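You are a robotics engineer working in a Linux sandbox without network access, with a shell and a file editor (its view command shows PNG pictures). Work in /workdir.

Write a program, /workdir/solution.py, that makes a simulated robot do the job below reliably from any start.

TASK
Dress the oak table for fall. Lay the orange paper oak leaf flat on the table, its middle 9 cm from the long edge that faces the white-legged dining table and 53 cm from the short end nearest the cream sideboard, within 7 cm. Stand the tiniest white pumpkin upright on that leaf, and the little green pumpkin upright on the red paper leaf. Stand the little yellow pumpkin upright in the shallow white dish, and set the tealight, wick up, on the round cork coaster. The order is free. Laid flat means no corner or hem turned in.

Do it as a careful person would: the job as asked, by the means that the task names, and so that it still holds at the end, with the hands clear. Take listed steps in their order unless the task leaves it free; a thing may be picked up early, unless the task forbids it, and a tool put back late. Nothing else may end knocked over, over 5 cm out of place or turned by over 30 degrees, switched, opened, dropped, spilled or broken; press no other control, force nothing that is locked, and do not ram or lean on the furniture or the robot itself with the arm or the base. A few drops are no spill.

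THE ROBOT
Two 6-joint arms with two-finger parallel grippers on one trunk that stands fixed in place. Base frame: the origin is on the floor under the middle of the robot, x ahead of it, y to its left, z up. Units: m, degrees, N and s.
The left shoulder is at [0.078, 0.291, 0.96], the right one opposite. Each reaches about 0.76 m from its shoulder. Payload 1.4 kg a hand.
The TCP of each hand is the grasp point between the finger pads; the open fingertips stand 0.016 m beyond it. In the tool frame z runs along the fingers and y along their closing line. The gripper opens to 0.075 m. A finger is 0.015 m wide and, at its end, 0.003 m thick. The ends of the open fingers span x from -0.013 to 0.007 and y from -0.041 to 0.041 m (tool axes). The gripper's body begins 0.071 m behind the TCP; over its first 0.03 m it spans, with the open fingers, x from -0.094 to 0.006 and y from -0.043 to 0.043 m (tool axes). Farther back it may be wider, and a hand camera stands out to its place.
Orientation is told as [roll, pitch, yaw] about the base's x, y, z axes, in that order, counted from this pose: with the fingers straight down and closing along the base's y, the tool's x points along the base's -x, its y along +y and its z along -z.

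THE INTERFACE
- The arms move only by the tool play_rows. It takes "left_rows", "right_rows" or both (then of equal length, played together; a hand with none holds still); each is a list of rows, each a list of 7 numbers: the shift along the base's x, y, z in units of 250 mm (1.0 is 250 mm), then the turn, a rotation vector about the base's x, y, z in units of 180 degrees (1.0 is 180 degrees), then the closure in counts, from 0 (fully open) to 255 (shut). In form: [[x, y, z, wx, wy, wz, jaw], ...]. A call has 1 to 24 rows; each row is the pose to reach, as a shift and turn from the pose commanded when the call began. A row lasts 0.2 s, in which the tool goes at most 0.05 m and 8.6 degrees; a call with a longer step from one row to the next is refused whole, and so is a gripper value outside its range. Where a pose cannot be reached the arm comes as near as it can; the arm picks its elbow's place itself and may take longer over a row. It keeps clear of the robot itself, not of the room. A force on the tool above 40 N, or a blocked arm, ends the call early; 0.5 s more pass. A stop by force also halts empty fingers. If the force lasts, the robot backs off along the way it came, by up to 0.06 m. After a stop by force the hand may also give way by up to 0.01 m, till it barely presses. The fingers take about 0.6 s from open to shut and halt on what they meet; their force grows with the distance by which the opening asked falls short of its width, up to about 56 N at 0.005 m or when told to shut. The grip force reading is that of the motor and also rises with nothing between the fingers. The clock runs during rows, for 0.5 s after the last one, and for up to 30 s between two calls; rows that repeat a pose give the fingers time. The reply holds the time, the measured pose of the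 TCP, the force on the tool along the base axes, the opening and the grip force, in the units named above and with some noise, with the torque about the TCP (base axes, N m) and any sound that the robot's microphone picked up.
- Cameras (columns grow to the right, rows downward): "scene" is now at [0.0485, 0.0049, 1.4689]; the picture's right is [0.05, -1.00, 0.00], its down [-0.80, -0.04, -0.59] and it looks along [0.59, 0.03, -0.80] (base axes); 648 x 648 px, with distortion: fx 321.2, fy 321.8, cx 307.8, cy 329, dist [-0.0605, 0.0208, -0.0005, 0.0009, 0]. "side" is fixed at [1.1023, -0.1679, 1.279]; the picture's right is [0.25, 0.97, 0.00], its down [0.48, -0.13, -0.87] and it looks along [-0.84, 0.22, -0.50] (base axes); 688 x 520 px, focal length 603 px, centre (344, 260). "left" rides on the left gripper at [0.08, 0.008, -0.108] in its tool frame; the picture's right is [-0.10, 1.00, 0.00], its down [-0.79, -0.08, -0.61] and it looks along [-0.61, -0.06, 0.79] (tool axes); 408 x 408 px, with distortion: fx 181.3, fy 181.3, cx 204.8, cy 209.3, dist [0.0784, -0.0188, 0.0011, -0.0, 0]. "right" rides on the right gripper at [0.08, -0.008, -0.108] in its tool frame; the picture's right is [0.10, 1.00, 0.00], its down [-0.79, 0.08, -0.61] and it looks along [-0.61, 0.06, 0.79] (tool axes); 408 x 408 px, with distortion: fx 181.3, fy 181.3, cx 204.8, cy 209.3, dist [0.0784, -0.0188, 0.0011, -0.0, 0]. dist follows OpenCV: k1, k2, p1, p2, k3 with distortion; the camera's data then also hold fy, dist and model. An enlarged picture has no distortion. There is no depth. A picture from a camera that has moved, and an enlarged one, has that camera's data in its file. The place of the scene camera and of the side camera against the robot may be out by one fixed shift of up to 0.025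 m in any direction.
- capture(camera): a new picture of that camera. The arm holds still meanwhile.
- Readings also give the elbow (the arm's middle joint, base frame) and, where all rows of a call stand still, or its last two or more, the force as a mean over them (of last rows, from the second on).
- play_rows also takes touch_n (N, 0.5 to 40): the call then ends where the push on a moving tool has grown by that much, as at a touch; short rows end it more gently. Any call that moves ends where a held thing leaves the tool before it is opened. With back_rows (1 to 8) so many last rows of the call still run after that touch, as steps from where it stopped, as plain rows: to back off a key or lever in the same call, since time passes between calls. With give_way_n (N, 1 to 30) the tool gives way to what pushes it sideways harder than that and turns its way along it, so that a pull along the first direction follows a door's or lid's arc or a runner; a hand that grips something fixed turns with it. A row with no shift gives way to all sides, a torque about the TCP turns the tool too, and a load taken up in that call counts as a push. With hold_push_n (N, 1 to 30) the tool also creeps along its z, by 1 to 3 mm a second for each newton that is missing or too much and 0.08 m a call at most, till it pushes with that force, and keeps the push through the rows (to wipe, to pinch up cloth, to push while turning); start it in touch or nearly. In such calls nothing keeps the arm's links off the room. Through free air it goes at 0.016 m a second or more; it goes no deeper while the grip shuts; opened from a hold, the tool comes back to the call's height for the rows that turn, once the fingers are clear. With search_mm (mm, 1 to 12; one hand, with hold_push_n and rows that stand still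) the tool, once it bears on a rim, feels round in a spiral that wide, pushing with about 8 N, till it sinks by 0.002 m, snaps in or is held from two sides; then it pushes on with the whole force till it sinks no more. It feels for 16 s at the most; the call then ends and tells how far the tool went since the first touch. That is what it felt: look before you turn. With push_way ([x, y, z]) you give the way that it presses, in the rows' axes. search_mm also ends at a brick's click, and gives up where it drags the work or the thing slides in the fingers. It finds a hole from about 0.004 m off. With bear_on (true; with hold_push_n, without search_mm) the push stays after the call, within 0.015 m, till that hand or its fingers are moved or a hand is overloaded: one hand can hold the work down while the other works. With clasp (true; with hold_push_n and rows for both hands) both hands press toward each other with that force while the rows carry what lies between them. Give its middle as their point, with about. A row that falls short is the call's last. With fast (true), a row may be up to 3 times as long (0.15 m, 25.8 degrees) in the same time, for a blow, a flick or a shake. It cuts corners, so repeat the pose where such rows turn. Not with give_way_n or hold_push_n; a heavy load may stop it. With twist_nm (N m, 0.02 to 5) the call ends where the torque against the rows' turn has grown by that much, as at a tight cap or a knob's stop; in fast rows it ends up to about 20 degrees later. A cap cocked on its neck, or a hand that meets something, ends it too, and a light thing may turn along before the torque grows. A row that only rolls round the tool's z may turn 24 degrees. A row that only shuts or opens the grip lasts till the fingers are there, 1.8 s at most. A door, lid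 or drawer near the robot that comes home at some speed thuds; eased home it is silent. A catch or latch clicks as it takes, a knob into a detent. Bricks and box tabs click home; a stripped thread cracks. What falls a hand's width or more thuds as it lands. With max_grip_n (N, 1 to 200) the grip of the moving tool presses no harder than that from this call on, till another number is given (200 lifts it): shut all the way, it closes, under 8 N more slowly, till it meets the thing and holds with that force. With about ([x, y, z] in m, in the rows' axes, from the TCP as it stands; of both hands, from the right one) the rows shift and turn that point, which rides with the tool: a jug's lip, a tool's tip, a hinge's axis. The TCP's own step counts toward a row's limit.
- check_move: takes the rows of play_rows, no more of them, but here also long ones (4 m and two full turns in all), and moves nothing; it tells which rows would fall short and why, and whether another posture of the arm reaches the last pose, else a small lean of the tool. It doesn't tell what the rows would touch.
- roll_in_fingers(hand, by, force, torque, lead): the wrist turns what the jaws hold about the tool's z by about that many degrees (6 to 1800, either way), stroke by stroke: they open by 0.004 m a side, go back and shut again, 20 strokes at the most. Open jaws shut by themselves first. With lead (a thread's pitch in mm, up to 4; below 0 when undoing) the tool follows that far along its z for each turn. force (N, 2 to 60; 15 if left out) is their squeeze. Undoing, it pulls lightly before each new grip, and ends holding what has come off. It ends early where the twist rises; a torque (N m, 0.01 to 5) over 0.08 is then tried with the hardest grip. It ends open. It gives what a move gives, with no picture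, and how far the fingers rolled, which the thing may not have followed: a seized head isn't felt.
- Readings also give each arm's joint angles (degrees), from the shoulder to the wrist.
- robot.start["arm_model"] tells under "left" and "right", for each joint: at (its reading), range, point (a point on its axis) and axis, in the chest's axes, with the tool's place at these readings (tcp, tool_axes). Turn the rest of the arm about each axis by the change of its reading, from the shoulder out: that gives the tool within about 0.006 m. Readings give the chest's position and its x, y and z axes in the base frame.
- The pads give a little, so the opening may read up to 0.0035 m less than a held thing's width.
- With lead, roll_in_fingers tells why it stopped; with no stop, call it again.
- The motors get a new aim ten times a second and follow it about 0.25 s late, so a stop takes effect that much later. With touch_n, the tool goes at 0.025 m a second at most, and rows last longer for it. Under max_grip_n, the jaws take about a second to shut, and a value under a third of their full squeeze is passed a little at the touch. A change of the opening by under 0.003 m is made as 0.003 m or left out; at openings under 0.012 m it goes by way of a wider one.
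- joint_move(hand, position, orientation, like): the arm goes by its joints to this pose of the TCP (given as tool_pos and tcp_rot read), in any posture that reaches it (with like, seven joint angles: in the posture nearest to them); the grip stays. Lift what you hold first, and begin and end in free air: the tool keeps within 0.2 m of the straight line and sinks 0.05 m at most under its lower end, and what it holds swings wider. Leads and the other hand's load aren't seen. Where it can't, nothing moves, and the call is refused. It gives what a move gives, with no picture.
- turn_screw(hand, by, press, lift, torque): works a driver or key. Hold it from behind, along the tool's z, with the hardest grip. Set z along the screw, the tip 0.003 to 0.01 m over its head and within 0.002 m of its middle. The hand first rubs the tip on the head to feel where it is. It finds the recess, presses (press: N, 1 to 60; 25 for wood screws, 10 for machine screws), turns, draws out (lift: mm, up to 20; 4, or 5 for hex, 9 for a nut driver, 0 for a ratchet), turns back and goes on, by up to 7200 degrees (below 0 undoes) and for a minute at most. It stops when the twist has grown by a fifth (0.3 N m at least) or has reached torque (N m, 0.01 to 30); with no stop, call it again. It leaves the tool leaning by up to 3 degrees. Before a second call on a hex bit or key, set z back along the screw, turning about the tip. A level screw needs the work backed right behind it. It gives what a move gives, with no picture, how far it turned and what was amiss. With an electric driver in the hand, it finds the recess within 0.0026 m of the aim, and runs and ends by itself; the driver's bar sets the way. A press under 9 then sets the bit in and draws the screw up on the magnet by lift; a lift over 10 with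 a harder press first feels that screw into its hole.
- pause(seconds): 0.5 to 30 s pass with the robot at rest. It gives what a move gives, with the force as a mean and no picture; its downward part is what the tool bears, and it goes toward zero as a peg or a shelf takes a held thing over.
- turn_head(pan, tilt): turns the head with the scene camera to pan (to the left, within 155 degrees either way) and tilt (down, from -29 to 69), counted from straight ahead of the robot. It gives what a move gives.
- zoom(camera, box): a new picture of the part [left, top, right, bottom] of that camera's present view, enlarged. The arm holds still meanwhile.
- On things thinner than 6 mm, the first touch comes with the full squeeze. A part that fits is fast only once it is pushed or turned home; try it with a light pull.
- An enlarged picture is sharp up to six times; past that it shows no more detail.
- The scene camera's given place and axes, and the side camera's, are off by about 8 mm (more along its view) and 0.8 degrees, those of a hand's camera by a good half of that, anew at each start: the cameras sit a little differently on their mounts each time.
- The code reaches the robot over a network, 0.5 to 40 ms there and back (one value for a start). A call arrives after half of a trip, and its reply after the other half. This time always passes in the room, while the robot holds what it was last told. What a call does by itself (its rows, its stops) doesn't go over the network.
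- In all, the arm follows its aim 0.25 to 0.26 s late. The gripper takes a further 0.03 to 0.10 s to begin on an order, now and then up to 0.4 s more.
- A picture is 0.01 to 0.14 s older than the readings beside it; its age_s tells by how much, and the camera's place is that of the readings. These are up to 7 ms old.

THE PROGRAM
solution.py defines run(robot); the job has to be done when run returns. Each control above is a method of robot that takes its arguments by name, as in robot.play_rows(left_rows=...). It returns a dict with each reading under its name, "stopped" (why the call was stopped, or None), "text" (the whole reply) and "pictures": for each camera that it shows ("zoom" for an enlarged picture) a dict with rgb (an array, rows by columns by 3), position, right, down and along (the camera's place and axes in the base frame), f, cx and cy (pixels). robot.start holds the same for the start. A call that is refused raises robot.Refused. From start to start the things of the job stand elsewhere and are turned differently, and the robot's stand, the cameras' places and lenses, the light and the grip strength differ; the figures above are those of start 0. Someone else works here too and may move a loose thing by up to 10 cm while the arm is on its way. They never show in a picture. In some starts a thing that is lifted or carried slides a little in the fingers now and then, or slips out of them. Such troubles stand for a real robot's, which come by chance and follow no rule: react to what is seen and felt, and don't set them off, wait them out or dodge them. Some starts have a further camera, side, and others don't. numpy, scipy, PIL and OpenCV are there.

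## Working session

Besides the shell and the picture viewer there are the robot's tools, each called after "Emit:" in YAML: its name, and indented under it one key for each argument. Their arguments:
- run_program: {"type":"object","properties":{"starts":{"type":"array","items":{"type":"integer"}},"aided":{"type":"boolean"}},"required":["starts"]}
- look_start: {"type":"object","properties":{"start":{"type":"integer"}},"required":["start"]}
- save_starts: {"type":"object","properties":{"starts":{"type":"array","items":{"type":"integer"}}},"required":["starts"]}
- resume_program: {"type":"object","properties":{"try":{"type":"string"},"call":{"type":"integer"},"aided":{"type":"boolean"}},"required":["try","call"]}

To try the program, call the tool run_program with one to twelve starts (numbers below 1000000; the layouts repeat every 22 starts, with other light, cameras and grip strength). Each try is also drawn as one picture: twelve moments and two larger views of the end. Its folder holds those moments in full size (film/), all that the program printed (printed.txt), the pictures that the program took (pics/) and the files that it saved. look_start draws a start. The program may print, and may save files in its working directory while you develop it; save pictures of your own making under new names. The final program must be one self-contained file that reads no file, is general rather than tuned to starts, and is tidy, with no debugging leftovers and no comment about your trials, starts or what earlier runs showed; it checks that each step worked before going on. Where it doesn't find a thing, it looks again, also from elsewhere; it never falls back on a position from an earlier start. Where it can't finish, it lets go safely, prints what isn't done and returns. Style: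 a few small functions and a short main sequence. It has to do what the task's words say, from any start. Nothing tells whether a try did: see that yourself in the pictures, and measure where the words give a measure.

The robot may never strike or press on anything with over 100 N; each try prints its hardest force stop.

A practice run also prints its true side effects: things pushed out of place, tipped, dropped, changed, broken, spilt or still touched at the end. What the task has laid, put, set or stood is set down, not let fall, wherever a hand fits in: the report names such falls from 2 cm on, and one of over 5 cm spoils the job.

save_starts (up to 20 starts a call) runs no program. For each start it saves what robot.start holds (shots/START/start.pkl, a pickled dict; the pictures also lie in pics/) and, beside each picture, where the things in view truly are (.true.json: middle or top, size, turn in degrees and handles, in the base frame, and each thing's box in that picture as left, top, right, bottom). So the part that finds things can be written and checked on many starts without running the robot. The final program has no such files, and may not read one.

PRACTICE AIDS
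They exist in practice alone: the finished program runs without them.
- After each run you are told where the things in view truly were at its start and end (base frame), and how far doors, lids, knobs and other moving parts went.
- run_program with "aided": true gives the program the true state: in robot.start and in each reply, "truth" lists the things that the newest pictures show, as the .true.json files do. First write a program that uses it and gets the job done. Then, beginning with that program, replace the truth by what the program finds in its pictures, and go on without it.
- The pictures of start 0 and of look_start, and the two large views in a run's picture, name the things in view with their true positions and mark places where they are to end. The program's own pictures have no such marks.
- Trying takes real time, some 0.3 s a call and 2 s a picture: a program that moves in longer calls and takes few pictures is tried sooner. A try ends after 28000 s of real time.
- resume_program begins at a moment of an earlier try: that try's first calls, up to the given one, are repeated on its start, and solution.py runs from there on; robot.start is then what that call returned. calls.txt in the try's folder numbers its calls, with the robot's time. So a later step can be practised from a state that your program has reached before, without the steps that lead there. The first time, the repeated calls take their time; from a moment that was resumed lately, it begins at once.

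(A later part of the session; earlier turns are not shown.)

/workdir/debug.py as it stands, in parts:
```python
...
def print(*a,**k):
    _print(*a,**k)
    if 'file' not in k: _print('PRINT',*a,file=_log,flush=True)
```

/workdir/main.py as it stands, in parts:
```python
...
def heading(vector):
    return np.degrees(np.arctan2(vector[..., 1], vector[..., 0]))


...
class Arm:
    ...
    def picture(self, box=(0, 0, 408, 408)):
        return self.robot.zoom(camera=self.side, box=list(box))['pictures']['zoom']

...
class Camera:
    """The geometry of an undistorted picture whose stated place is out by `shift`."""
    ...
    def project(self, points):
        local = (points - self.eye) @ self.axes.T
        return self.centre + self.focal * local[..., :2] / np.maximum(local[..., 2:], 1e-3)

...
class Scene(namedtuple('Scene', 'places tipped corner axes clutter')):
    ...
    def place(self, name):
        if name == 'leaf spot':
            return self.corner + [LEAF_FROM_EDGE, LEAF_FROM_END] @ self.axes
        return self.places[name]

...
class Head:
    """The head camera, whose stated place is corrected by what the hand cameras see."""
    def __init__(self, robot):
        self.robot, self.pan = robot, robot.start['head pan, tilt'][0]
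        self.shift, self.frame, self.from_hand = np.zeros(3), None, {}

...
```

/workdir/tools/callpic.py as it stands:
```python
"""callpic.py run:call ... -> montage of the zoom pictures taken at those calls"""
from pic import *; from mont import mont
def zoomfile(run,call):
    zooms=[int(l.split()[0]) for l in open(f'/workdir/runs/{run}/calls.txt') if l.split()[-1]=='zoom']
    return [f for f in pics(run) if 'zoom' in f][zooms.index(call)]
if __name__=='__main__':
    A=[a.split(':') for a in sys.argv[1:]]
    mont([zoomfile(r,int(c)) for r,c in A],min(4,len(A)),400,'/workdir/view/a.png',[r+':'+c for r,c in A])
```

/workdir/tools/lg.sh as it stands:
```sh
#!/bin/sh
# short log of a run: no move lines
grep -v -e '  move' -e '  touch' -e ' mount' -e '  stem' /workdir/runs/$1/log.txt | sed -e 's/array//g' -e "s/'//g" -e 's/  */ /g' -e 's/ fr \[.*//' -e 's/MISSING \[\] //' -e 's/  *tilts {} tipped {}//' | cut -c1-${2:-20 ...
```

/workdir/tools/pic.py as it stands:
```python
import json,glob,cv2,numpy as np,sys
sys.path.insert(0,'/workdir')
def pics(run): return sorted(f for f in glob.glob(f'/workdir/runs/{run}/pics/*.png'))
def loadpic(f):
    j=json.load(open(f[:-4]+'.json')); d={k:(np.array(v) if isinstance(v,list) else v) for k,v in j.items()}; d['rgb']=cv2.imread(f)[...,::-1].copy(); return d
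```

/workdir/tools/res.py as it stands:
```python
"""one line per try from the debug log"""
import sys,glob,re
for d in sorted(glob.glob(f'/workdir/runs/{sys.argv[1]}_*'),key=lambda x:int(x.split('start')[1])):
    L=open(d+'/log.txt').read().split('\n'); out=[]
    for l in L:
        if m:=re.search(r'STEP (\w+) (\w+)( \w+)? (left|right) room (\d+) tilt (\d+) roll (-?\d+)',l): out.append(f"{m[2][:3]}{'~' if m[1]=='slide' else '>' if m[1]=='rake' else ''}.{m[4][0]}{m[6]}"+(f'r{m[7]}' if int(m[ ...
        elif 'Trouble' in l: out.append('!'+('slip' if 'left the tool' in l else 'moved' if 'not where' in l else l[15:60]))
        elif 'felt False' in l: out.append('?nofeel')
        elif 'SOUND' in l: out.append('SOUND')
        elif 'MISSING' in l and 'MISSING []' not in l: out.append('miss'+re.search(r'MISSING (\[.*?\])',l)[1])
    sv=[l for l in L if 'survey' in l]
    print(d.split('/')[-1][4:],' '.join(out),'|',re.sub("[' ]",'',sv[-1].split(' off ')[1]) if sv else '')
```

Emit:
run_program:
  starts: [10,7,44,45,46,47,50,55,57,58,60,62]
  aided: true

```text
start 10: the program ran to its end; ended at 1020 s after 570 calls; force stops 0; side effects: none; picture: runs/023_start10/film.png
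truly, at the start (base frame, m): paper oak leaf middle [0.759, -0.229, 0.78], its own corners [[0.849, -0.201, 0.78], [0.698, -0.197, 0.78], [0.715, -0.276, 0.78], [0.819, -0.256, 0.78]], 100% lying open; table edge near the pumpkin candle top [0.629, -0.106, 0.78], turned -135.0 degrees; tiny white pumpkin middle [0.606, -0.025, 0.806], turned 36.0 degrees; tealight middle [0.774, -0.011, 0.788], turned -38.0 degrees; coaster top [0.679, 0.184, 0.786], turned -135.0 degrees; little green pumpkin middle [0.563, 0.16, 0.813], turned 131.0 degrees; red paper leaf middle [0.477, 0.322, 0.78], its own corners [[0.529, 0.402, 0.78], [0.411, 0.305, 0.78], [0.476, 0.257, 0.78], [0.541, 0.338, 0.78]], 100% lying open; little yellow pumpkin middle [0.335, 0.238, 0.811], turned 122.0 degrees; candle dish top [0.431, 0.106, 0.786], turned -135.0 degrees; white candle dish middle [0.431, 0.106, 0.79], turned -135.0 degrees; coaster middle [0.679, 0.184, 0.783], turned -135.0 degrees
truly, at the end (base frame, m): paper oak leaf middle [0.654, -0.115, 0.78], its own corners [[0.744, -0.085, 0.78], [0.593, -0.085, 0.78], [0.611, -0.163, 0.78], [0.715, -0.141, 0.78]], 100% lying open; table edge near the pumpkin candle top [0.629, -0.106, 0.78], turned -135.0 degrees; tiny white pumpkin middle [0.656, -0.113, 0.806], turned 27.0 degrees; tealight middle [0.776, -0.01, 0.788], turned -38.0 degrees; coaster top [0.679, 0.184, 0.786], turned -135.0 degrees; little green pumpkin middle [0.482, 0.323, 0.813], turned 152.0 degrees; red paper leaf middle [0.479, 0.322, 0.78], its own corners [[0.53, 0.402, 0.78], [0.412, 0.305, 0.78], [0.477, 0.258, 0.78], [0.542, 0.339, 0.78]], 100% lying open; little yellow pumpkin middle [0.431, 0.106, 0.817], turned 176.0 degrees; candle dish top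 [0.431, 0.106, 0.786], turned -135.0 degrees
truly, parts that move: lighter trigger slides from 0 (shut) to 9 (open) mm: -0 at the start, -0 to -0 on the way, -0 at the end; lighter gas slider slides from 0 (shut) to 12 (open) mm: 0 at the start, 0 to 0 on the way, 0 at the end
Trouble: the tealight is not where it was thought to be
Trouble: the green pumpkin is not where it was thought to be
Trouble: the green pumpkin is not where it was thought to be
Not in place: tealight.

start 7: the program ran to its end; ended at 331 s after 221 calls; force stops 0; side effects: none; picture: runs/023_start7/film.png
truly, at the start (base frame, m): paper oak leaf middle [0.424, -0.349, 0.78], its own corners [[0.509, -0.393, 0.78], [0.404, -0.283, 0.78], [0.36, -0.351, 0.78], [0.448, -0.411, 0.78]], 100% lying open; table edge near the pumpkin candle top [0.42, -0.17, 0.78], turned 180.0 degrees; tiny white pumpkin middle [0.46, -0.039, 0.806], turned 38.0 degrees; tealight middle [0.686, -0.178, 0.788], turned -148.0 degrees; coaster top [0.66, 0.0, 0.786], turned 180.0 degrees; little green pumpkin middle [0.646, 0.123, 0.813], turned -65.0 degrees; red paper leaf middle [0.615, 0.24, 0.78], its own corners [[0.708, 0.26, 0.78], [0.556, 0.275, 0.78], [0.568, 0.196, 0.78], [0.672, 0.206, 0.78]], 100% lying open; little yellow pumpkin middle [0.432, 0.303, 0.811], turned -161.0 degrees; candle dish top [0.43, 0.12, 0.786], turned 180.0 degrees; white candle dish middle [0.43, 0.12, 0.79], turned 180.0 degrees; brown carved bookend middle [0.604, -0.378, 0.878], turned 180.0 degrees; coaster middle [0.66, 0.0, 0.783], turned 180.0 degrees; blue pumpkin lid middle [0.395, -0.53, 0.822], turned 144.0 degrees
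truly, at the end (base frame, m): paper oak leaf middle [0.433, -0.178, 0.78], its own corners [[0.516, -0.222, 0.78], [0.413, -0.112, 0.78], [0.368, -0.179, 0.78], [0.456, -0.24, 0.78]], 100% lying open; table edge near the pumpkin candle top [0.42, -0.17, 0.78], turned 180.0 degrees; tiny white pumpkin middle [0.443, -0.171, 0.806], turned 13.0 degrees; tealight middle [0.663, 0.0, 0.794], turned -110.0 degrees; coaster top [0.66, 0.0, 0.786], turned 180.0 degrees; little green pumpkin middle [0.621, 0.236, 0.813], turned -65.0 degrees; red paper leaf middle [0.616, 0.24, 0.78], its own corners [[0.709, 0.259, 0.78], [0.557, 0.275, 0.78], [0.569, 0.196, 0.78], [0.672, 0.206, 0.78]], 100% lying open; little yellow pumpkin middle [0.427, 0.118, 0.817], turned -180.0 degrees; candle dish top [0.43, 0.12, 0.786], turned 180.0 degrees
truly, parts that move: lighter gas slider slides from 0 (shut) to 12 (open) mm: 0 at the start, 0 to 0 on the way, 0 at the end
Trouble: the left arm stopped in row 5 (left hand): the held thing left the tool; the commanded pose is now the measured one
The table is dressed.

start 44: the program ran to its end; ended at 291 s after 201 calls; force stops 0; side effects: none; picture: runs/023_start44/film.png
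truly, at the start (base frame, m): paper oak leaf middle [0.424, -0.299, 0.78], its own corners [[0.509, -0.343, 0.78], [0.404, -0.233, 0.78], [0.36, -0.301, 0.78], [0.448, -0.361, 0.78]], 100% lying open; table edge near the pumpkin candle top [0.42, -0.12, 0.78], turned 180.0 degrees; tiny white pumpkin middle [0.453, 0.013, 0.806], turned -94.0 degrees; tealight middle [0.683, -0.103, 0.788], turned -140.0 degrees; coaster top [0.66, 0.05, 0.786], turned 180.0 degrees; little green pumpkin middle [0.675, 0.156, 0.813], turned 115.0 degrees; red paper leaf middle [0.615, 0.29, 0.78], its own corners [[0.708, 0.31, 0.78], [0.556, 0.325, 0.78], [0.568, 0.246, 0.78], [0.672, 0.256, 0.78]], 100% lying open; little yellow pumpkin middle [0.447, 0.357, 0.811], turned 5.0 degrees; candle dish top [0.43, 0.17, 0.786], turned 180.0 degrees; white candle dish middle [0.43, 0.17, 0.79], turned 180.0 degrees; coaster middle [0.66, 0.05, 0.783], turned 180.0 degrees
truly, at the end (base frame, m): paper oak leaf middle [0.432, -0.124, 0.78], its own corners [[0.516, -0.168, 0.78], [0.412, -0.059, 0.78], [0.368, -0.126, 0.78], [0.456, -0.186, 0.78]], 100% lying open; table edge near the pumpkin candle top [0.42, -0.12, 0.78], turned 180.0 degrees; tiny white pumpkin middle [0.431, -0.124, 0.806], turned -116.0 degrees; tealight middle [0.656, 0.048, 0.794], turned -127.0 degrees; coaster top [0.66, 0.05, 0.786], turned 180.0 degrees; little green pumpkin middle [0.621, 0.286, 0.813], turned 147.0 degrees; red paper leaf middle [0.618, 0.29, 0.78], its own corners [[0.711, 0.309, 0.78], [0.559, 0.325, 0.78], [0.571, 0.246, 0.78], [0.674, 0.256, 0.78]], 100% lying open; little yellow pumpkin middle [0.428, 0.169, 0.817], turned -23.0 degrees; candle dish top [0.43, 0.17, 0.786],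 turned 180.0 degrees
The table is dressed.

start 45: the program ran to its end; ended at 292 s after 198 calls; force stops 0; side effects: none; picture: runs/023_start45/film.png
truly, at the start (base frame, m): paper oak leaf middle [0.374, -0.299, 0.78], its own corners [[0.459, -0.343, 0.78], [0.354, -0.233, 0.78], [0.31, -0.301, 0.78], [0.398, -0.361, 0.78]], 100% lying open; table edge near the pumpkin candle top [0.37, -0.12, 0.78], turned 180.0 degrees; tiny white pumpkin middle [0.43, 0.045, 0.806], turned 81.0 degrees; tealight middle [0.451, -0.039, 0.788], turned -91.0 degrees; coaster top [0.61, 0.05, 0.786], turned 180.0 degrees; little green pumpkin middle [0.526, 0.158, 0.813], turned -32.0 degrees; red paper leaf middle [0.565, 0.29, 0.78], its own corners [[0.658, 0.31, 0.78], [0.506, 0.325, 0.78], [0.518, 0.246, 0.78], [0.622, 0.256, 0.78]], 100% lying open; little yellow pumpkin middle [0.377, 0.367, 0.811], turned -40.0 degrees; candle dish top [0.38, 0.17, 0.786], turned 180.0 degrees; white candle dish middle [0.38, 0.17, 0.79], turned 180.0 degrees; coaster middle [0.61, 0.05, 0.783], turned 180.0 degrees; brown carved bookend middle [0.554, -0.328, 0.878], turned 180.0 degrees
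truly, at the end (base frame, m): paper oak leaf middle [0.38, -0.123, 0.78], its own corners [[0.465, -0.166, 0.78], [0.36, -0.058, 0.78], [0.316, -0.126, 0.78], [0.404, -0.185, 0.78]], 100% lying open; table edge near the pumpkin candle top [0.37, -0.12, 0.78], turned 180.0 degrees; tiny white pumpkin middle [0.379, -0.127, 0.807], turned 66.0 degrees; tealight middle [0.609, 0.046, 0.794], turned -66.0 degrees; coaster top [0.61, 0.05, 0.786], turned 180.0 degrees; little green pumpkin middle [0.567, 0.284, 0.813], turned -19.0 degrees; red paper leaf middle [0.565, 0.29, 0.78], its own corners [[0.658, 0.31, 0.78], [0.506, 0.325, 0.78], [0.518, 0.246, 0.78], [0.622, 0.256, 0.78]], 100% lying open; little yellow pumpkin middle [0.38, 0.164, 0.817], turned -72.0 degrees; candle dish top [0.38, 0.17, 0.786], turned 180.0 degrees
The table is dressed.

start 46: the program ran to its end; ended at 617 s after 402 calls; force stops 0; side effects: none; picture: runs/023_start46/film.png
truly, at the start (base frame, m): paper oak leaf middle [0.424, -0.299, 0.78], its own corners [[0.509, -0.343, 0.78], [0.404, -0.233, 0.78], [0.36, -0.301, 0.78], [0.448, -0.361, 0.78]], 100% lying open; table edge near the pumpkin candle top [0.42, -0.12, 0.78], turned 180.0 degrees; tiny white pumpkin middle [0.484, 0.018, 0.806], turned -108.0 degrees; tealight middle [0.7, -0.121, 0.788], turned 154.0 degrees; coaster top [0.66, 0.05, 0.786], turned 180.0 degrees; little green pumpkin middle [0.643, 0.174, 0.813], turned -16.0 degrees; red paper leaf middle [0.615, 0.29, 0.78], its own corners [[0.708, 0.31, 0.78], [0.556, 0.325, 0.78], [0.568, 0.246, 0.78], [0.672, 0.256, 0.78]], 100% lying open; little yellow pumpkin middle [0.386, 0.342, 0.811], turned 65.0 degrees; candle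 dish top [0.43, 0.17, 0.786], turned 180.0 degrees; white candle dish middle [0.43, 0.17, 0.79], turned 180.0 degrees; coaster middle [0.66, 0.05, 0.783], turned 180.0 degrees
truly, at the end (base frame, m): paper oak leaf middle [0.431, -0.127, 0.78], its own corners [[0.515, -0.172, 0.78], [0.412, -0.062, 0.78], [0.367, -0.129, 0.78], [0.454, -0.19, 0.78]], 100% lying open; table edge near the pumpkin candle top [0.42, -0.12, 0.78], turned 180.0 degrees; tiny white pumpkin middle [0.427, -0.126, 0.806], turned -133.0 degrees; tealight middle [0.736, -0.211, 0.788], turned 165.0 degrees; coaster top [0.66, 0.05, 0.786], turned 180.0 degrees; little green pumpkin middle [0.619, 0.284, 0.813], turned -5.0 degrees; red paper leaf middle [0.616, 0.29, 0.78], its own corners [[0.709, 0.309, 0.78], [0.558, 0.325, 0.78], [0.569, 0.246, 0.78], [0.673, 0.256, 0.78]], 100% lying open; little yellow pumpkin middle [0.43, 0.168, 0.817], turned 48.0 degrees; candle dish top [0.43, 0.17, 0.786], turned 180.0 degrees
truly, parts that move: lighter trigger slides from 0 (shut) to 9 (open) mm: -0 at the start, -0 to -0 on the way, -0 at the end
Trouble: the tealight is not where it was thought to be
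Trouble: the tealight is not where it was thought to be
Trouble: the fingers missed the tealight
Trouble: the fingers missed the tealight
Trouble: the fingers missed the tealight
Trouble: the fingers missed the tealight
Trouble: the fingers missed the tealight
Trouble: the fingers missed the tealight
Trouble: the fingers missed the tealight
Trouble: the fingers missed the tealight
Not in place: tealight.

start 47: the program ran to its end; ended at 453 s after 282 calls; force stops 0; side effects: none; picture: runs/023_start47/film.png
truly, at the start (base frame, m): paper oak leaf middle [0.474, -0.299, 0.78], its own corners [[0.559, -0.343, 0.78], [0.454, -0.233, 0.78], [0.41, -0.301, 0.78], [0.498, -0.361, 0.78]], 100% lying open; table edge near the pumpkin candle top [0.47, -0.12, 0.78], turned 180.0 degrees; tiny white pumpkin middle [0.544, -0.027, 0.806], turned -134.0 degrees; tealight middle [0.704, -0.103, 0.788], turned -145.0 degrees; coaster top [0.71, 0.05, 0.786], turned 180.0 degrees; little green pumpkin middle [0.623, 0.149, 0.813], turned 87.0 degrees; red paper leaf middle [0.665, 0.29, 0.78], its own corners [[0.758, 0.31, 0.78], [0.606, 0.325, 0.78], [0.618, 0.246, 0.78], [0.722, 0.256, 0.78]], 100% lying open; little yellow pumpkin middle [0.511, 0.308, 0.811], turned 56.0 degrees; candle dish top [0.48, 0.17, 0.786], turned 180.0 degrees; white candle dish middle [0.48, 0.17, 0.79], turned 180.0 degrees; blue pumpkin lid middle [0.445, -0.48, 0.822], turned 144.0 degrees; brown carved bookend middle [0.654, -0.328, 0.878], turned 180.0 degrees
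truly, at the end (base frame, m): paper oak leaf middle [0.475, -0.121, 0.78], its own corners [[0.56, -0.163, 0.78], [0.454, -0.056, 0.78], [0.411, -0.124, 0.78], [0.5, -0.182, 0.78]], 100% lying open; table edge near the pumpkin candle top [0.47, -0.12, 0.78], turned 180.0 degrees; tiny white pumpkin middle [0.486, -0.118, 0.806], turned -139.0 degrees; tealight middle [0.744, -0.155, 0.788], turned -135.0 degrees; coaster top [0.71, 0.05, 0.786], turned 180.0 degrees; little green pumpkin middle [0.665, 0.291, 0.813], turned 60.0 degrees; red paper leaf middle [0.666, 0.29, 0.78], its own corners [[0.759, 0.31, 0.78], [0.607, 0.325, 0.78], [0.619, 0.246, 0.78], [0.722, 0.257, 0.78]], 100% lying open; little yellow pumpkin middle [0.477, 0.172, 0.817], turned 28.0 degrees; candle dish top [0.48, 0.17, 0.786], turned 180.0 degrees
Trouble: the tealight is not where it was thought to be
Trouble: the tealight is not where it was thought to be
Trouble: the tealight is not where it was thought to be
Trouble: the tealight is not where it was thought to be
Not in place: tealight.

start 50: the program ran to its end; ended at 530 s after 325 calls; force stops 0; side effects: none; picture: runs/023_start50/film.png
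truly, at the start (base frame, m): paper oak leaf middle [0.424, -0.349, 0.78], its own corners [[0.509, -0.393, 0.78], [0.404, -0.283, 0.78], [0.36, -0.351, 0.78], [0.448, -0.411, 0.78]], 100% lying open; table edge near the pumpkin candle top [0.42, -0.17, 0.78], turned 180.0 degrees; tiny white pumpkin middle [0.517, -0.041, 0.806], turned 86.0 degrees; tealight middle [0.559, -0.186, 0.788], turned -23.0 degrees; coaster top [0.66, 0.0, 0.786], turned 180.0 degrees; little green pumpkin middle [0.646, 0.111, 0.813], turned 101.0 degrees; red paper leaf middle [0.615, 0.24, 0.78], its own corners [[0.708, 0.26, 0.78], [0.556, 0.275, 0.78], [0.568, 0.196, 0.78], [0.672, 0.206, 0.78]], 100% lying open; little yellow pumpkin middle [0.453, 0.255, 0.811], turned 86.0 degrees; candle dish top [0.43, 0.12, 0.786], turned 180.0 degrees; white candle dish middle [0.43, 0.12, 0.79], turned 180.0 degrees; blue pumpkin lid middle [0.395, -0.53, 0.822], turned 144.0 degrees; brown carved bookend middle [0.604, -0.378, 0.878], turned 180.0 degrees
truly, at the end (base frame, m): paper oak leaf middle [0.434, -0.184, 0.78], its own corners [[0.517, -0.229, 0.78], [0.414, -0.118, 0.78], [0.369, -0.185, 0.78], [0.456, -0.246, 0.78]], 100% lying open; table edge near the pumpkin candle top [0.42, -0.17, 0.78], turned 180.0 degrees; tiny white pumpkin middle [0.431, -0.178, 0.807], turned 73.0 degrees; tealight middle [0.664, 0.004, 0.794], turned 39.0 degrees; coaster top [0.66, 0.0, 0.786], turned 180.0 degrees; little green pumpkin middle [0.612, 0.235, 0.813], turned 151.0 degrees; red paper leaf middle [0.618, 0.24, 0.78], its own corners [[0.71, 0.259, 0.78], [0.559, 0.274, 0.78], [0.57, 0.195, 0.78], [0.674, 0.206, 0.78]], 100% lying open; little yellow pumpkin middle [0.428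, 0.116, 0.817], turned 27.0 degrees; candle dish top [0.43, 0.12, 0.786], turned 180.0 degrees
truly, parts that move: lighter gas slider slides from 0 (shut) to 12 (open) mm: 0 at the start, 0 to 0 on the way, 0 at the end
Trouble: the left arm stopped in row 5 (left hand): the held thing left the tool; the commanded pose is now the measured one
The table is dressed.

start 55: the program ran to its end; ended at 296 s after 201 calls; force stops 0; side effects: none; picture: runs/023_start55/film.png
truly, at the start (base frame, m): paper oak leaf middle [0.374, -0.399, 0.78], its own corners [[0.459, -0.443, 0.78], [0.354, -0.333, 0.78], [0.31, -0.401, 0.78], [0.398, -0.461, 0.78]], 100% lying open; table edge near the pumpkin candle top [0.37, -0.22, 0.78], turned 180.0 degrees; tiny white pumpkin middle [0.452, -0.087, 0.806], turned -44.0 degrees; tealight middle [0.502, -0.183, 0.788], turned 160.0 degrees; coaster top [0.61, -0.05, 0.786], turned 180.0 degrees; little green pumpkin middle [0.582, 0.08, 0.813], turned 99.0 degrees; red paper leaf middle [0.565, 0.19, 0.78], its own corners [[0.658, 0.21, 0.78], [0.506, 0.225, 0.78], [0.518, 0.146, 0.78], [0.622, 0.156, 0.78]], 100% lying open; little yellow pumpkin middle [0.352, 0.206, 0.811], turned 61.0 degrees; candle dish top [0.38, 0.07, 0.786], turned 180.0 degrees; white candle dish middle [0.38, 0.07, 0.79], turned 180.0 degrees; coaster middle [0.61, -0.05, 0.783], turned 180.0 degrees; brown carved bookend middle [0.554, -0.428, 0.878], turned 180.0 degrees
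truly, at the end (base frame, m): paper oak leaf middle [0.386, -0.227, 0.78], its own corners [[0.47, -0.271, 0.78], [0.366, -0.161, 0.78], [0.322, -0.229, 0.78], [0.41, -0.289, 0.78]], 100% lying open; table edge near the pumpkin candle top [0.37, -0.22, 0.78], turned 180.0 degrees; tiny white pumpkin middle [0.39, -0.223, 0.806], turned -60.0 degrees; tealight middle [0.611, -0.044, 0.794], turned -171.0 degrees; coaster top [0.61, -0.05, 0.786], turned 180.0 degrees; little green pumpkin middle [0.573, 0.175, 0.813], turned 109.0 degrees; red paper leaf middle [0.567, 0.191, 0.78], its own corners [[0.66, 0.211, 0.78], [0.508, 0.226, 0.78], [0.52, 0.147, 0.78], [0.624, 0.158, 0.78]], 100% lying open; little yellow pumpkin middle [0.384, 0.067, 0.817], turned 57.0 degrees; candle dish top [0.38, 0.07, 0.786], turned 180.0 degrees
The table is dressed.

start 57: the program ran to its end; ended at 300 s after 204 calls; force stops 0; side effects: none; picture: runs/023_start57/film.png
truly, at the start (base frame, m): paper oak leaf middle [0.375, -0.299, 0.78], its own corners [[0.459, -0.343, 0.78], [0.354, -0.233, 0.78], [0.31, -0.3, 0.78], [0.398, -0.361, 0.78]], 100% lying open; table edge near the pumpkin candle top [0.37, -0.12, 0.78], turned -180.0 degrees; tiny white pumpkin middle [0.493, -0.047, 0.806], turned -178.0 degrees; tealight middle [0.613, -0.129, 0.788], turned -125.0 degrees; coaster top [0.61, 0.05, 0.786], turned -180.0 degrees; little green pumpkin middle [0.601, 0.173, 0.813], turned -118.0 degrees; red paper leaf middle [0.565, 0.29, 0.78], its own corners [[0.658, 0.31, 0.78], [0.506, 0.325, 0.78], [0.518, 0.246, 0.78], [0.622, 0.257, 0.78]], 100% lying open; little yellow pumpkin middle [0.407, 0.365, 0.811], turned 142.0 degrees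; candle dish top [0.38, 0.17, 0.786], turned -180.0 degrees; white candle dish middle [0.38, 0.17, 0.79], turned -180.0 degrees; coaster middle [0.61, 0.05, 0.783], turned -180.0 degrees; brown carved bookend middle [0.554, -0.327, 0.878], turned -180.0 degrees
truly, at the end (base frame, m): paper oak leaf middle [0.388, -0.125, 0.78], its own corners [[0.472, -0.169, 0.78], [0.368, -0.059, 0.78], [0.324, -0.127, 0.78], [0.412, -0.187, 0.78]], 100% lying open; table edge near the pumpkin candle top [0.37, -0.12, 0.78], turned -180.0 degrees; tiny white pumpkin middle [0.392, -0.119, 0.806], turned -178.0 degrees; tealight middle [0.614, 0.055, 0.794], turned -70.0 degrees; coaster top [0.61, 0.05, 0.786], turned -180.0 degrees; little green pumpkin middle [0.568, 0.283, 0.813], turned -107.0 degrees; red paper leaf middle [0.566, 0.29, 0.78], its own corners [[0.659, 0.31, 0.78], [0.507, 0.325, 0.78], [0.519, 0.246, 0.78], [0.623, 0.257, 0.78]], 100% lying open; little yellow pumpkin middle [0.375, 0.17, 0.817], turned 109.0 degrees; candle dish top [0.38, 0.17, 0.786], turned -180.0 degrees
truly, parts that move: lighter gas slider slides from 0 (shut) to 12 (open) mm: 0 at the start, 0 to 0 on the way, 0 at the end
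The table is dressed.

start 58: the program ran to its end; ended at 295 s after 202 calls; force stops 0; side effects: none; picture: runs/023_start58/film.png
truly, at the start (base frame, m): paper oak leaf middle [0.374, -0.399, 0.78], its own corners [[0.459, -0.443, 0.78], [0.354, -0.333, 0.78], [0.31, -0.401, 0.78], [0.398, -0.461, 0.78]], 100% lying open; table edge near the pumpkin candle top [0.37, -0.22, 0.78], turned 180.0 degrees; tiny white pumpkin middle [0.522, -0.17, 0.806], turned -167.0 degrees; tealight middle [0.699, -0.277, 0.788], turned 133.0 degrees; coaster top [0.61, -0.05, 0.786], turned 180.0 degrees; little green pumpkin middle [0.561, 0.061, 0.813], turned -19.0 degrees; red paper leaf middle [0.565, 0.19, 0.78], its own corners [[0.658, 0.21, 0.78], [0.506, 0.225, 0.78], [0.518, 0.146, 0.78], [0.622, 0.156, 0.78]], 100% lying open; little yellow pumpkin middle [0.41, 0.219, 0.811], turned -60.0 degrees; candle dish top [0.38, 0.07, 0.786], turned 180.0 degrees; white candle dish middle [0.38, 0.07, 0.79], turned 180.0 degrees; brown carved bookend middle [0.554, -0.428, 0.878], turned 180.0 degrees; blue pumpkin lid middle [0.345, -0.58, 0.822], turned 144.0 degrees; coaster middle [0.61, -0.05, 0.783], turned 180.0 degrees; thin coverless book middle [0.557, -0.561, 0.865], turned 180.0 degrees; glue-stained coverless book middle [0.558, -0.59, 0.86], turned 180.0 degrees
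truly, at the end (base frame, m): paper oak leaf middle [0.386, -0.239, 0.78], its own corners [[0.47, -0.283, 0.78], [0.365, -0.174, 0.78], [0.321, -0.242, 0.78], [0.41, -0.301, 0.78]], 100% lying open; table edge near the pumpkin candle top [0.37, -0.22, 0.78], turned 180.0 degrees; tiny white pumpkin middle [0.385, -0.233, 0.807], turned 176.0 degrees; tealight middle [0.621, -0.05, 0.794], turned 176.0 degrees; coaster top [0.61, -0.05, 0.786], turned 180.0 degrees; little green pumpkin middle [0.568, 0.185, 0.813], turned -26.0 degrees; red paper leaf middle [0.566, 0.19, 0.78], its own corners [[0.659, 0.21, 0.78], [0.507, 0.224, 0.78], [0.519, 0.145, 0.78], [0.622, 0.156, 0.78]], 100% lying open; little yellow pumpkin middle [0.386, 0.064, 0.817], turned -82.0 degrees; candle dish top [0.38, 0.07, 0.786], turned 180.0 degrees
truly, parts that move: lighter trigger slides from 0 (shut) to 9 (open) mm: -0 at the start, -0 to -0 on the way, -0 at the end
The table is dressed.

start 60: the program ran to its end; ended at 356 s after 240 calls; force stops 0; side effects: none; picture: runs/023_start60/film.png
truly, at the start (base frame, m): paper oak leaf middle [0.375, -0.299, 0.78], its own corners [[0.459, -0.343, 0.78], [0.354, -0.233, 0.78], [0.31, -0.3, 0.78], [0.398, -0.361, 0.78]], 100% lying open; table edge near the pumpkin candle top [0.37, -0.12, 0.78], turned -180.0 degrees; tiny white pumpkin middle [0.506, -0.075, 0.806], turned -11.0 degrees; tealight middle [0.607, -0.119, 0.788], turned 40.0 degrees; coaster top [0.61, 0.05, 0.786], turned -180.0 degrees; little green pumpkin middle [0.64, 0.161, 0.813], turned 136.0 degrees; red paper leaf middle [0.565, 0.29, 0.78], its own corners [[0.658, 0.31, 0.78], [0.506, 0.325, 0.78], [0.518, 0.246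, 0.78], [0.622, 0.257, 0.78]], 100% lying open; little yellow pumpkin middle [0.399, 0.309, 0.811], turned -46.0 degrees; candle dish top [0.38, 0.17, 0.786], turned -180.0 degrees; white candle dish middle [0.38, 0.17, 0.79], turned -180.0 degrees; coaster middle [0.61, 0.05, 0.783], turned -180.0 degrees; brown carved bookend middle [0.554, -0.327, 0.878], turned -180.0 degrees
truly, at the end (base frame, m): paper oak leaf middle [0.378, -0.112, 0.78], its own corners [[0.463, -0.154, 0.78], [0.356, -0.048, 0.78], [0.314, -0.116, 0.78], [0.403, -0.174, 0.78]], 100% lying open; table edge near the pumpkin candle top [0.37, -0.12, 0.78], turned -180.0 degrees; tiny white pumpkin middle [0.387, -0.103, 0.806], turned -6.0 degrees; tealight middle [0.615, 0.048, 0.794], turned 68.0 degrees; coaster top [0.61, 0.05, 0.786], turned 180.0 degrees; little green pumpkin middle [0.569, 0.285, 0.813], turned 159.0 degrees; red paper leaf middle [0.566, 0.29, 0.78], its own corners [[0.659, 0.31, 0.78], [0.507, 0.324, 0.78], [0.52, 0.245, 0.78], [0.623, 0.256, 0.78]], 100% lying open; little yellow pumpkin middle [0.383, 0.168, 0.817], turned -99.0 degrees; candle dish top [0.38, 0.17, 0.786], turned -180.0 degrees
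Trouble: the tealight is not where it was thought to be
Trouble: the tealight is not where it was thought to be
The table is dressed.

start 62: the program ran to its end; ended at 410 s after 262 calls; force stops 0; side effects: none; picture: runs/023_start62/film.png
truly, at the start (base frame, m): paper oak leaf middle [0.424, -0.349, 0.78], its own corners [[0.509, -0.393, 0.78], [0.404, -0.283, 0.78], [0.36, -0.351, 0.78], [0.448, -0.411, 0.78]], 100% lying open; table edge near the pumpkin candle top [0.42, -0.17, 0.78], turned 180.0 degrees; tiny white pumpkin middle [0.495, -0.023, 0.806], turned 156.0 degrees; tealight middle [0.665, -0.105, 0.788], turned -6.0 degrees; coaster top [0.66, 0.0, 0.786], turned 180.0 degrees; little green pumpkin middle [0.624, 0.112, 0.813], turned 6.0 degrees; red paper leaf middle [0.615, 0.24, 0.78], its own corners [[0.708, 0.26, 0.78], [0.556, 0.275, 0.78], [0.568, 0.196, 0.78], [0.672, 0.206, 0.78]], 100% lying open; little yellow pumpkin middle [0.43, 0.293, 0.811], turned -42.0 degrees; candle dish top [0.43, 0.12, 0.786], turned 180.0 degrees; white candle dish middle [0.43, 0.12, 0.79], turned 180.0 degrees; brown carved bookend middle [0.604, -0.378, 0.878], turned 180.0 degrees; coaster middle [0.66, 0.0, 0.783], turned 180.0 degrees
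truly, at the end (base frame, m): paper oak leaf middle [0.429, -0.168, 0.78], its own corners [[0.513, -0.213, 0.78], [0.411, -0.102, 0.78], [0.365, -0.168, 0.78], [0.452, -0.23, 0.78]], 100% lying open; table edge near the pumpkin candle top [0.42, -0.17, 0.78], turned 180.0 degrees; tiny white pumpkin middle [0.439, -0.168, 0.806], turned 139.0 degrees; tealight middle [0.664, 0.005, 0.794], turned 20.0 degrees; coaster top [0.66, 0.0, 0.786], turned 180.0 degrees; little green pumpkin middle [0.612, 0.231, 0.813], turned 34.0 degrees; red paper leaf middle [0.619, 0.239, 0.78], its own corners [[0.712, 0.259, 0.78], [0.56, 0.274, 0.78], [0.572, 0.195, 0.78], [0.676, 0.206, 0.78]], 100% lying open; little yellow pumpkin middle [0.435, 0.118, 0.817], turned -55.0 degrees; candle dish top [0.43, 0.12, 0.786], turned 180.0 degrees
truly, parts that move: lighter trigger slides from 0 (shut) to 9 (open) mm: -0 at the start, -0 to -0 on the way, -0 at the end
Trouble: the tealight is not where it was thought to be
Trouble: the left arm stopped in row 5 (left hand): the held thing left the tool; the commanded pose is now the measured one
The table is dressed.
```

```bash
cd /workdir; python3 tools/res.py 023 | cut -c1-330
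```

```text
start7 tea.r46 gre.l35 oak~.r25 whi.r20 yel.l25 !slip yel.l20 | {tea:3,gre:13,oak:16,whi:14,yel:5}tilts{}tipped{}
start10 tea>.l66r-90(5) tea>.r66r90(4) !moved gre.l15 !moved gre.l20 !moved gre.l20 oak~.r48(7) whi.r42 tea>.l68r-90(4) tea>.r66r-90(3) tea>.r66r-90(3) tea>.r66r-90(3) tea>.r66r-90(3) tea>.r66r-90(3) tea>.r66r-90(3) tea>.r66r-90(3) yel.l20 | {tea:218,gre:6,oak:22,whi:5,yel:1}tilts{}tipped{}
start44 tea.r48 gre.l40 oak~.r20 whi.r20 yel.l20 | {tea:4,gre:11,oak:15,whi:3,yel:3}tilts{}tipped{}
start45 tea.l30 gre.l20 oak~.r20 whi.l20 yel.l20 | {tea:4,gre:5,oak:13,whi:4,yel:7}tilts{}tipped{}
start46 tea.r48 !moved tea.r46(4) !moved tea.r46(4) !the fingers missed the tealight tea.r46(5) !the fingers missed the tealight tea.r52(4) !the fingers missed the tealight tea.r48(9) !the fingers missed the tealight tea.r48(9) !the fingers missed the tealight tea.r48(9) !the fingers missed the tealight tea.r48(10) !the fingers 
start47 tea.r46 !moved tea>.r56r-90(3) gre.l46 tea>.r58r-90(2) !moved oak~.r20 whi.r25 tea>.r58r-90(3) !moved yel.l20 tea>.r56r-90(5) !moved | {tea:205,gre:4,oak:6,whi:13,yel:4}tilts{}tipped{}
start50 tea.r46 miss['tealight'] gre.l35 miss['tealight'] oak~.r20 miss['tealight'] whi.r20 miss['tealight'] yel.l20 !slip miss['tealight'] yel.l20 miss['tealight'] | {tea:9000,gre:9,oak:21,whi:6,yel:5}tilts{}tipped{}
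start55 tea.r30 gre.l25 oak~.r20 whi.r20 yel.l20 | {tea:6,gre:18,oak:14,whi:8,yel:5}tilts{}tipped{}
start57 gre.l20 oak~.r20 whi.r20 tea.r44 yel.l20 | {tea:6,gre:10,oak:13,whi:10,yel:5}tilts{}tipped{}
start58 tea.r40 ?nofeel gre.l25 oak~.r20 whi.r20 yel.l25 | {tea:10,gre:9,oak:18,whi:7,yel:9}tilts{}tipped{}
start60 tea.r40 !moved tea.l46 !moved tea.l46 gre.l30 oak~.r20 whi.r20 yel.l20 | {tea:5,gre:9,oak:11,whi:16,yel:4}tilts{}tipped{}
start62 tea.r46 !moved tea>.r62r90 tea.r50(3) gre.l35 oak~.r20 whi.r25 yel.l25 !slip yel.l20 | {tea:6,gre:9,oak:10,whi:11,yel:5}tilts{}tipped{}
```

```bash
cd /workdir; tools/lg.sh 023_start46 150 | grep -v -e 'survey' | awk '/STEP/{p=($0~/tealight/)} p' | head -42
```

```text
[45 54s] STEP carry tealight right room 12 tilt 48 roll 0 from [ 681.4 -115.4 795.8] to [651.8 55.5 786. ]
[48 65s] spot tealight (([ 2.3, -7.7, -1.5]), dz -0.9, vs true, ([-8., -1.])) q [1.0]
[50 66s] spot tealight None q [0.71]
PRINT Trouble: the tealight is not where it was thought to be
[61 81s] STEP carry tealight right room 4 tilt 46 roll 0 from [ 705.7 -190.5 796.3] to [651.9 55.4 786. ]
[64 92s] spot tealight (([-6. , 0.1, 5.2]), dz 5.9, vs true, ([-18., 8.])) q [1.0]
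[66 94s] spot tealight None q [0.79]
PRINT Trouble: the tealight is not where it was thought to be
[77 109s] STEP carry tealight right room 4 tilt 46 roll 0 from [ 705.8 -190.4 796.3] to [651.8 55.4 786. ]
[80 119s] spot tealight (([-5.6, -1. , 4.6]), dz 5.4, vs true, ([-18., 7.])) q [1.0]
[82 121s] spot tealight None q [0.62]
[88 127s] felt True z 809.9
[91 132s] fingers 0 w 0.0 0.1
[93 135s] fingers 0.075 w 74.9 0.1
PRINT Trouble: the fingers missed the tealight
[104 150s] STEP carry tealight right room 5 tilt 46 roll 0 from [ 700.1 -191.3 796.2] to [646.2 54.4 786. ]
[107 161s] spot tealight (([13.8, -5.9, -4.4]), dz -3.7, vs true, ([-4., 1.])) q [1.0]
[109 163s] spot tealight None q [0.71]
[113 167s] felt True z 801.8
[116 172s] fingers 0 w 0.0 38.8
[118 175s] fingers 0.075 w 74.9 0.0
PRINT Trouble: the fingers missed the tealight
[129 190s] STEP carry tealight right room 4 tilt 52 roll 0 from [ 724.4 -206.8 795. ] to [660.1 48.5 786. ]
[132 201s] spot tealight (([-17.2, 7.3, 2. ]), dz 2.4, vs true, ([-20., 8.])) q [1.0]
[134 202s] spot tealight None q [0.04]
[137 206s] felt True z 806.3
[140 211s] fingers 0 w 0.0 13.1
[142 213s] fingers 0.075 w 74.9 0.1
PRINT Trouble: the fingers missed the tealight
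[153 228s] STEP carry tealight right room 9 tilt 48 roll 0 from [ 707.5 -199.9 795.5] to [642.9 55.9 786. ]
[156 239s] spot tealight (([-1.4, 0.3, 5.8]), dz 6.1, vs true, ([-22., 8.])) q [1.0]
[158 241s] spot tealight None q [0.54]
[162 245s] felt True z 805.1
[165 250s] fingers 0 w 0.0 0.0
[167 252s] fingers 0.075 w 74.9 0.1
PRINT Trouble: the fingers missed the tealight
[178 268s] STEP carry tealight right room 9 tilt 48 roll 0 from [ 706. -199.6 795.5] to [641.4 56.1 786. ]
[181 278s] spot tealight (([1.6, 0.9, 3.6]), dz 3.9, vs true, ([-20., 9.])) q [0.96]
[183 280s] spot tealight None q [0.67]
[188 284s] felt True z 804.7
[191 290s] fingers 0 w 0.0 0.0
[193 292s] fingers 0.075 w 74.9 0.0
```

```bash
cd /workdir/tools; python3 callpic.py 023_start46:64 023_start46:66 023_start46:107 023_start46:109 023_start46:132 023_start46:134 023_start46:156 023_start46:158
```

```text
(no output)
```

View /workdir/view/a.png

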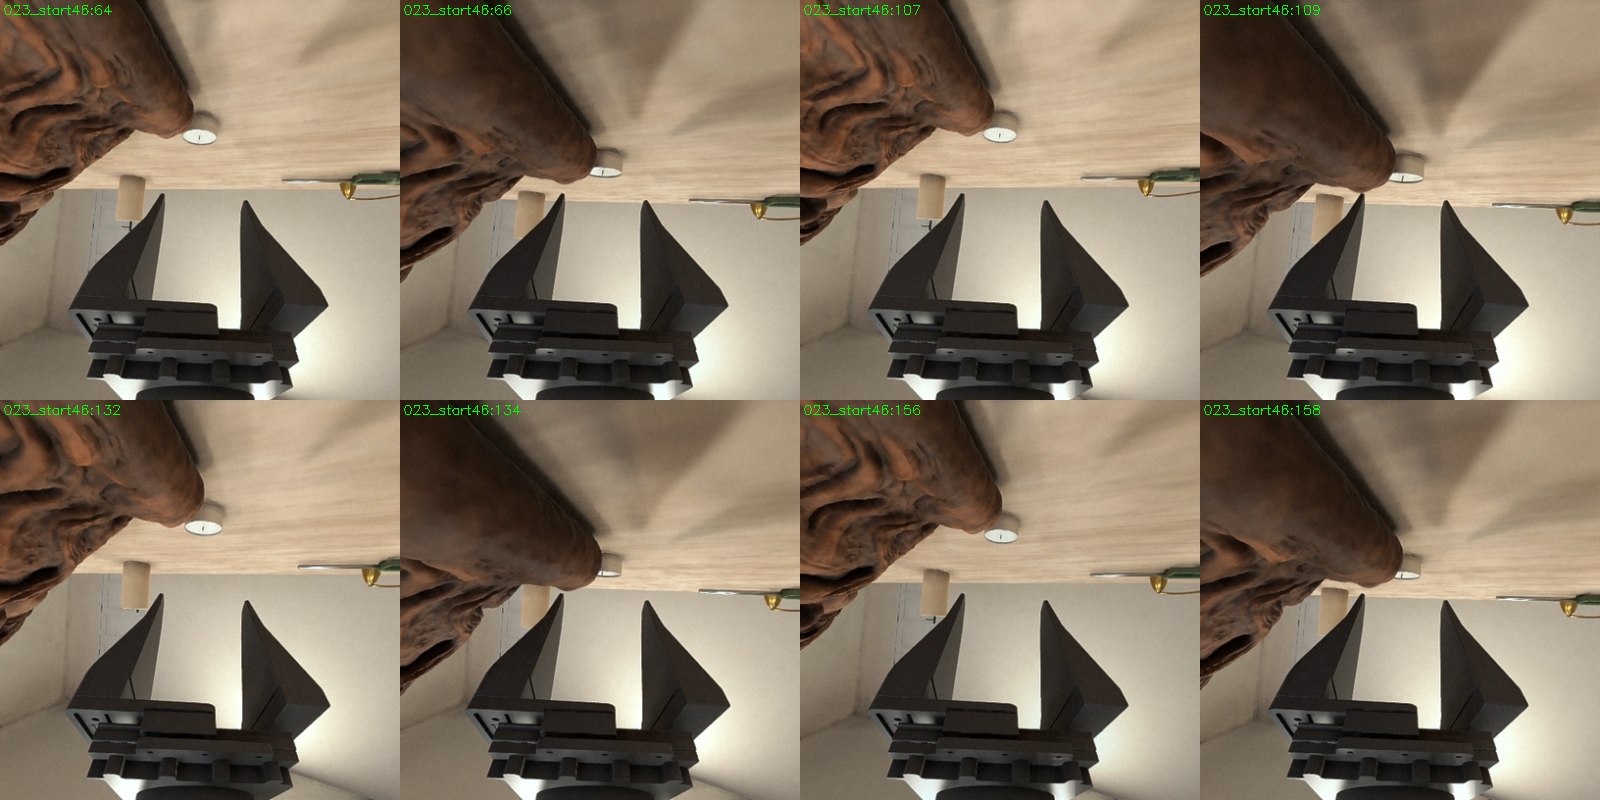

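```bash
cd /workdir/tools; cat pic.py; tools=1; ./lg.sh 023_start46 400 | grep survey | sed -E 's/.*(\[[0-9]+ [0-9]+s\] survey shift \[[^]]*\]).*(tea\[[^]]*\]).*/\1 \2/' | head -8; sed -n 52,62p ../runs/023_start46/calls.txt | tr '\n' ';'
```

```text
import json,glob,cv2,numpy as np,sys
sys.path.insert(0,'/workdir')
def pics(run): return sorted(f for f in glob.glob(f'/workdir/runs/{run}/pics/*.png'))
def loadpic(f):
    j=json.load(open(f[:-4]+'.json')); d={k:(np.array(v) if isinstance(v,list) else v) for k,v in j.items()}; d['rgb']=cv2.imread(f)[...,::-1].copy(); return d
[32 32s] survey shift [ 0. 0. -2.6] tea[-10. 11.]
[45 54s] survey shift [ 0.1 -4.7 -2.6] tea[-10. 7.]
[61 81s] survey shift [ 0.1 -4.7 -2.6] tea[-12. 8.]
[77 109s] survey shift [ 0.1 -4.7 -2.6] tea[-12. 8.]
[104 150s] survey shift [-5.6 -5.7 -2.6] tea[-18. 7.]
[129 190s] survey shift [ 8.3 -11.6 -2.6] tea[-3. 1.]
[153 228s] survey shift [-8.9 -4.3 -2.6] tea[-20. 8.]
[178 268s] survey shift [-10.3 -4. -2.6] tea[-22. 8.]
52 73.0 s play_rows;53 77.6 s play_rows;54 78.3 s joint_move;55 79.3 s turn_head;56 79.3 s zoom;57 81.3 s turn_head;58 81.3 s zoom;59 81.4 s zoom;60 81.7 s zoom;61 82.0 s zoom;62 87.7 s play_rows;
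```

```bash
cd /workdir/tools; cat > resurvey.py <<'EOF'
"""replay a survey from the saved pictures: survey(run, call of its last zoom, shift)"""
from callpic import *
import main as M
np.set_printoptions(precision=3,suppress=True,linewidth=200)
class Fake:
    def __init__(s,run,first):
        s.calls=[(int(l.split()[0]),l.split()[-1]) for l in open(f'/workdir/runs/{run}/calls.txt')]; s.run=run
        s.z=[c for c,k in s.calls if k=='zoom' and c>=first]; s.start={'head pan, tilt':[0,54]}
    def turn_head(s,**k): pass
    def zoom(s,**k): s.last=zoomfile(s.run,s.z.pop(0)); return {'pictures':{'zoom':loadpic(s.last)}}
def survey(run,first,shift):
    r=Fake(run,first); h=M.Head(r); h.shift=np.array(shift)/1000; h.pan=float(M.heading(loadpic(zoomfile(run,r.z[0]))['along'])); return h.survey(),h
def overlay(run,call,h,sc,at,half=.09,scale=6):
    f=zoomfile(run,call); v=M.Camera(loadpic(f),h.shift); im=cv2.imread(f); c=v.project(at).astype(int); n=int(half*v.focal/np.linalg.norm(at-v.eye))
    crop=cv2.resize(im[c[1]-n:c[1]+n,c[0]-n:c[0]+n],None,fx=scale,fy=scale,interpolation=cv2.INTER_CUBIC)
    for p in sc.clutter[sc.clutter[:,2]<.79]: cv2.circle(crop,tuple(((v.project(p)-c+n+.5)*scale).astype(int)),2,(0,255,0),-1)
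    return cv2.resize(crop,(600,600))
def heights(sc,at,half=.09):
    im=np.zeros((600,600,3),np.uint8); px=lambda p:(int(300-(p[1]-at[1])*300/half),int(300-(p[0]-at[0])*300/half)); top={}
    for p in sc.clutter:
        k=px(p); top[k]=max(top.get(k,0),p[2]-.78)
    for k,z in top.items(): cv2.putText(im,str(int(z*100+.6)),(k[0]-5,k[1]+5),0,.4,(255,255,255))
    cv2.circle(im,px(at),int(.0185*300/half),(0,255,0),1); return im
if __name__=='__main__':
    run,first=sys.argv[1],int(sys.argv[2]); sc,h=survey(run,first,eval(sys.argv[3])); at=sc.place('tealight'); print(at)
    cv2.imwrite('/workdir/view/a.png',np.hstack([overlay(run,first,h,sc,at),heights(sc,at)]))
EOF
python3 resurvey.py 023_start46 56 "[0.1,-4.7,-2.6]"
```

```text
[ 0.714 -0.193  0.796]
```

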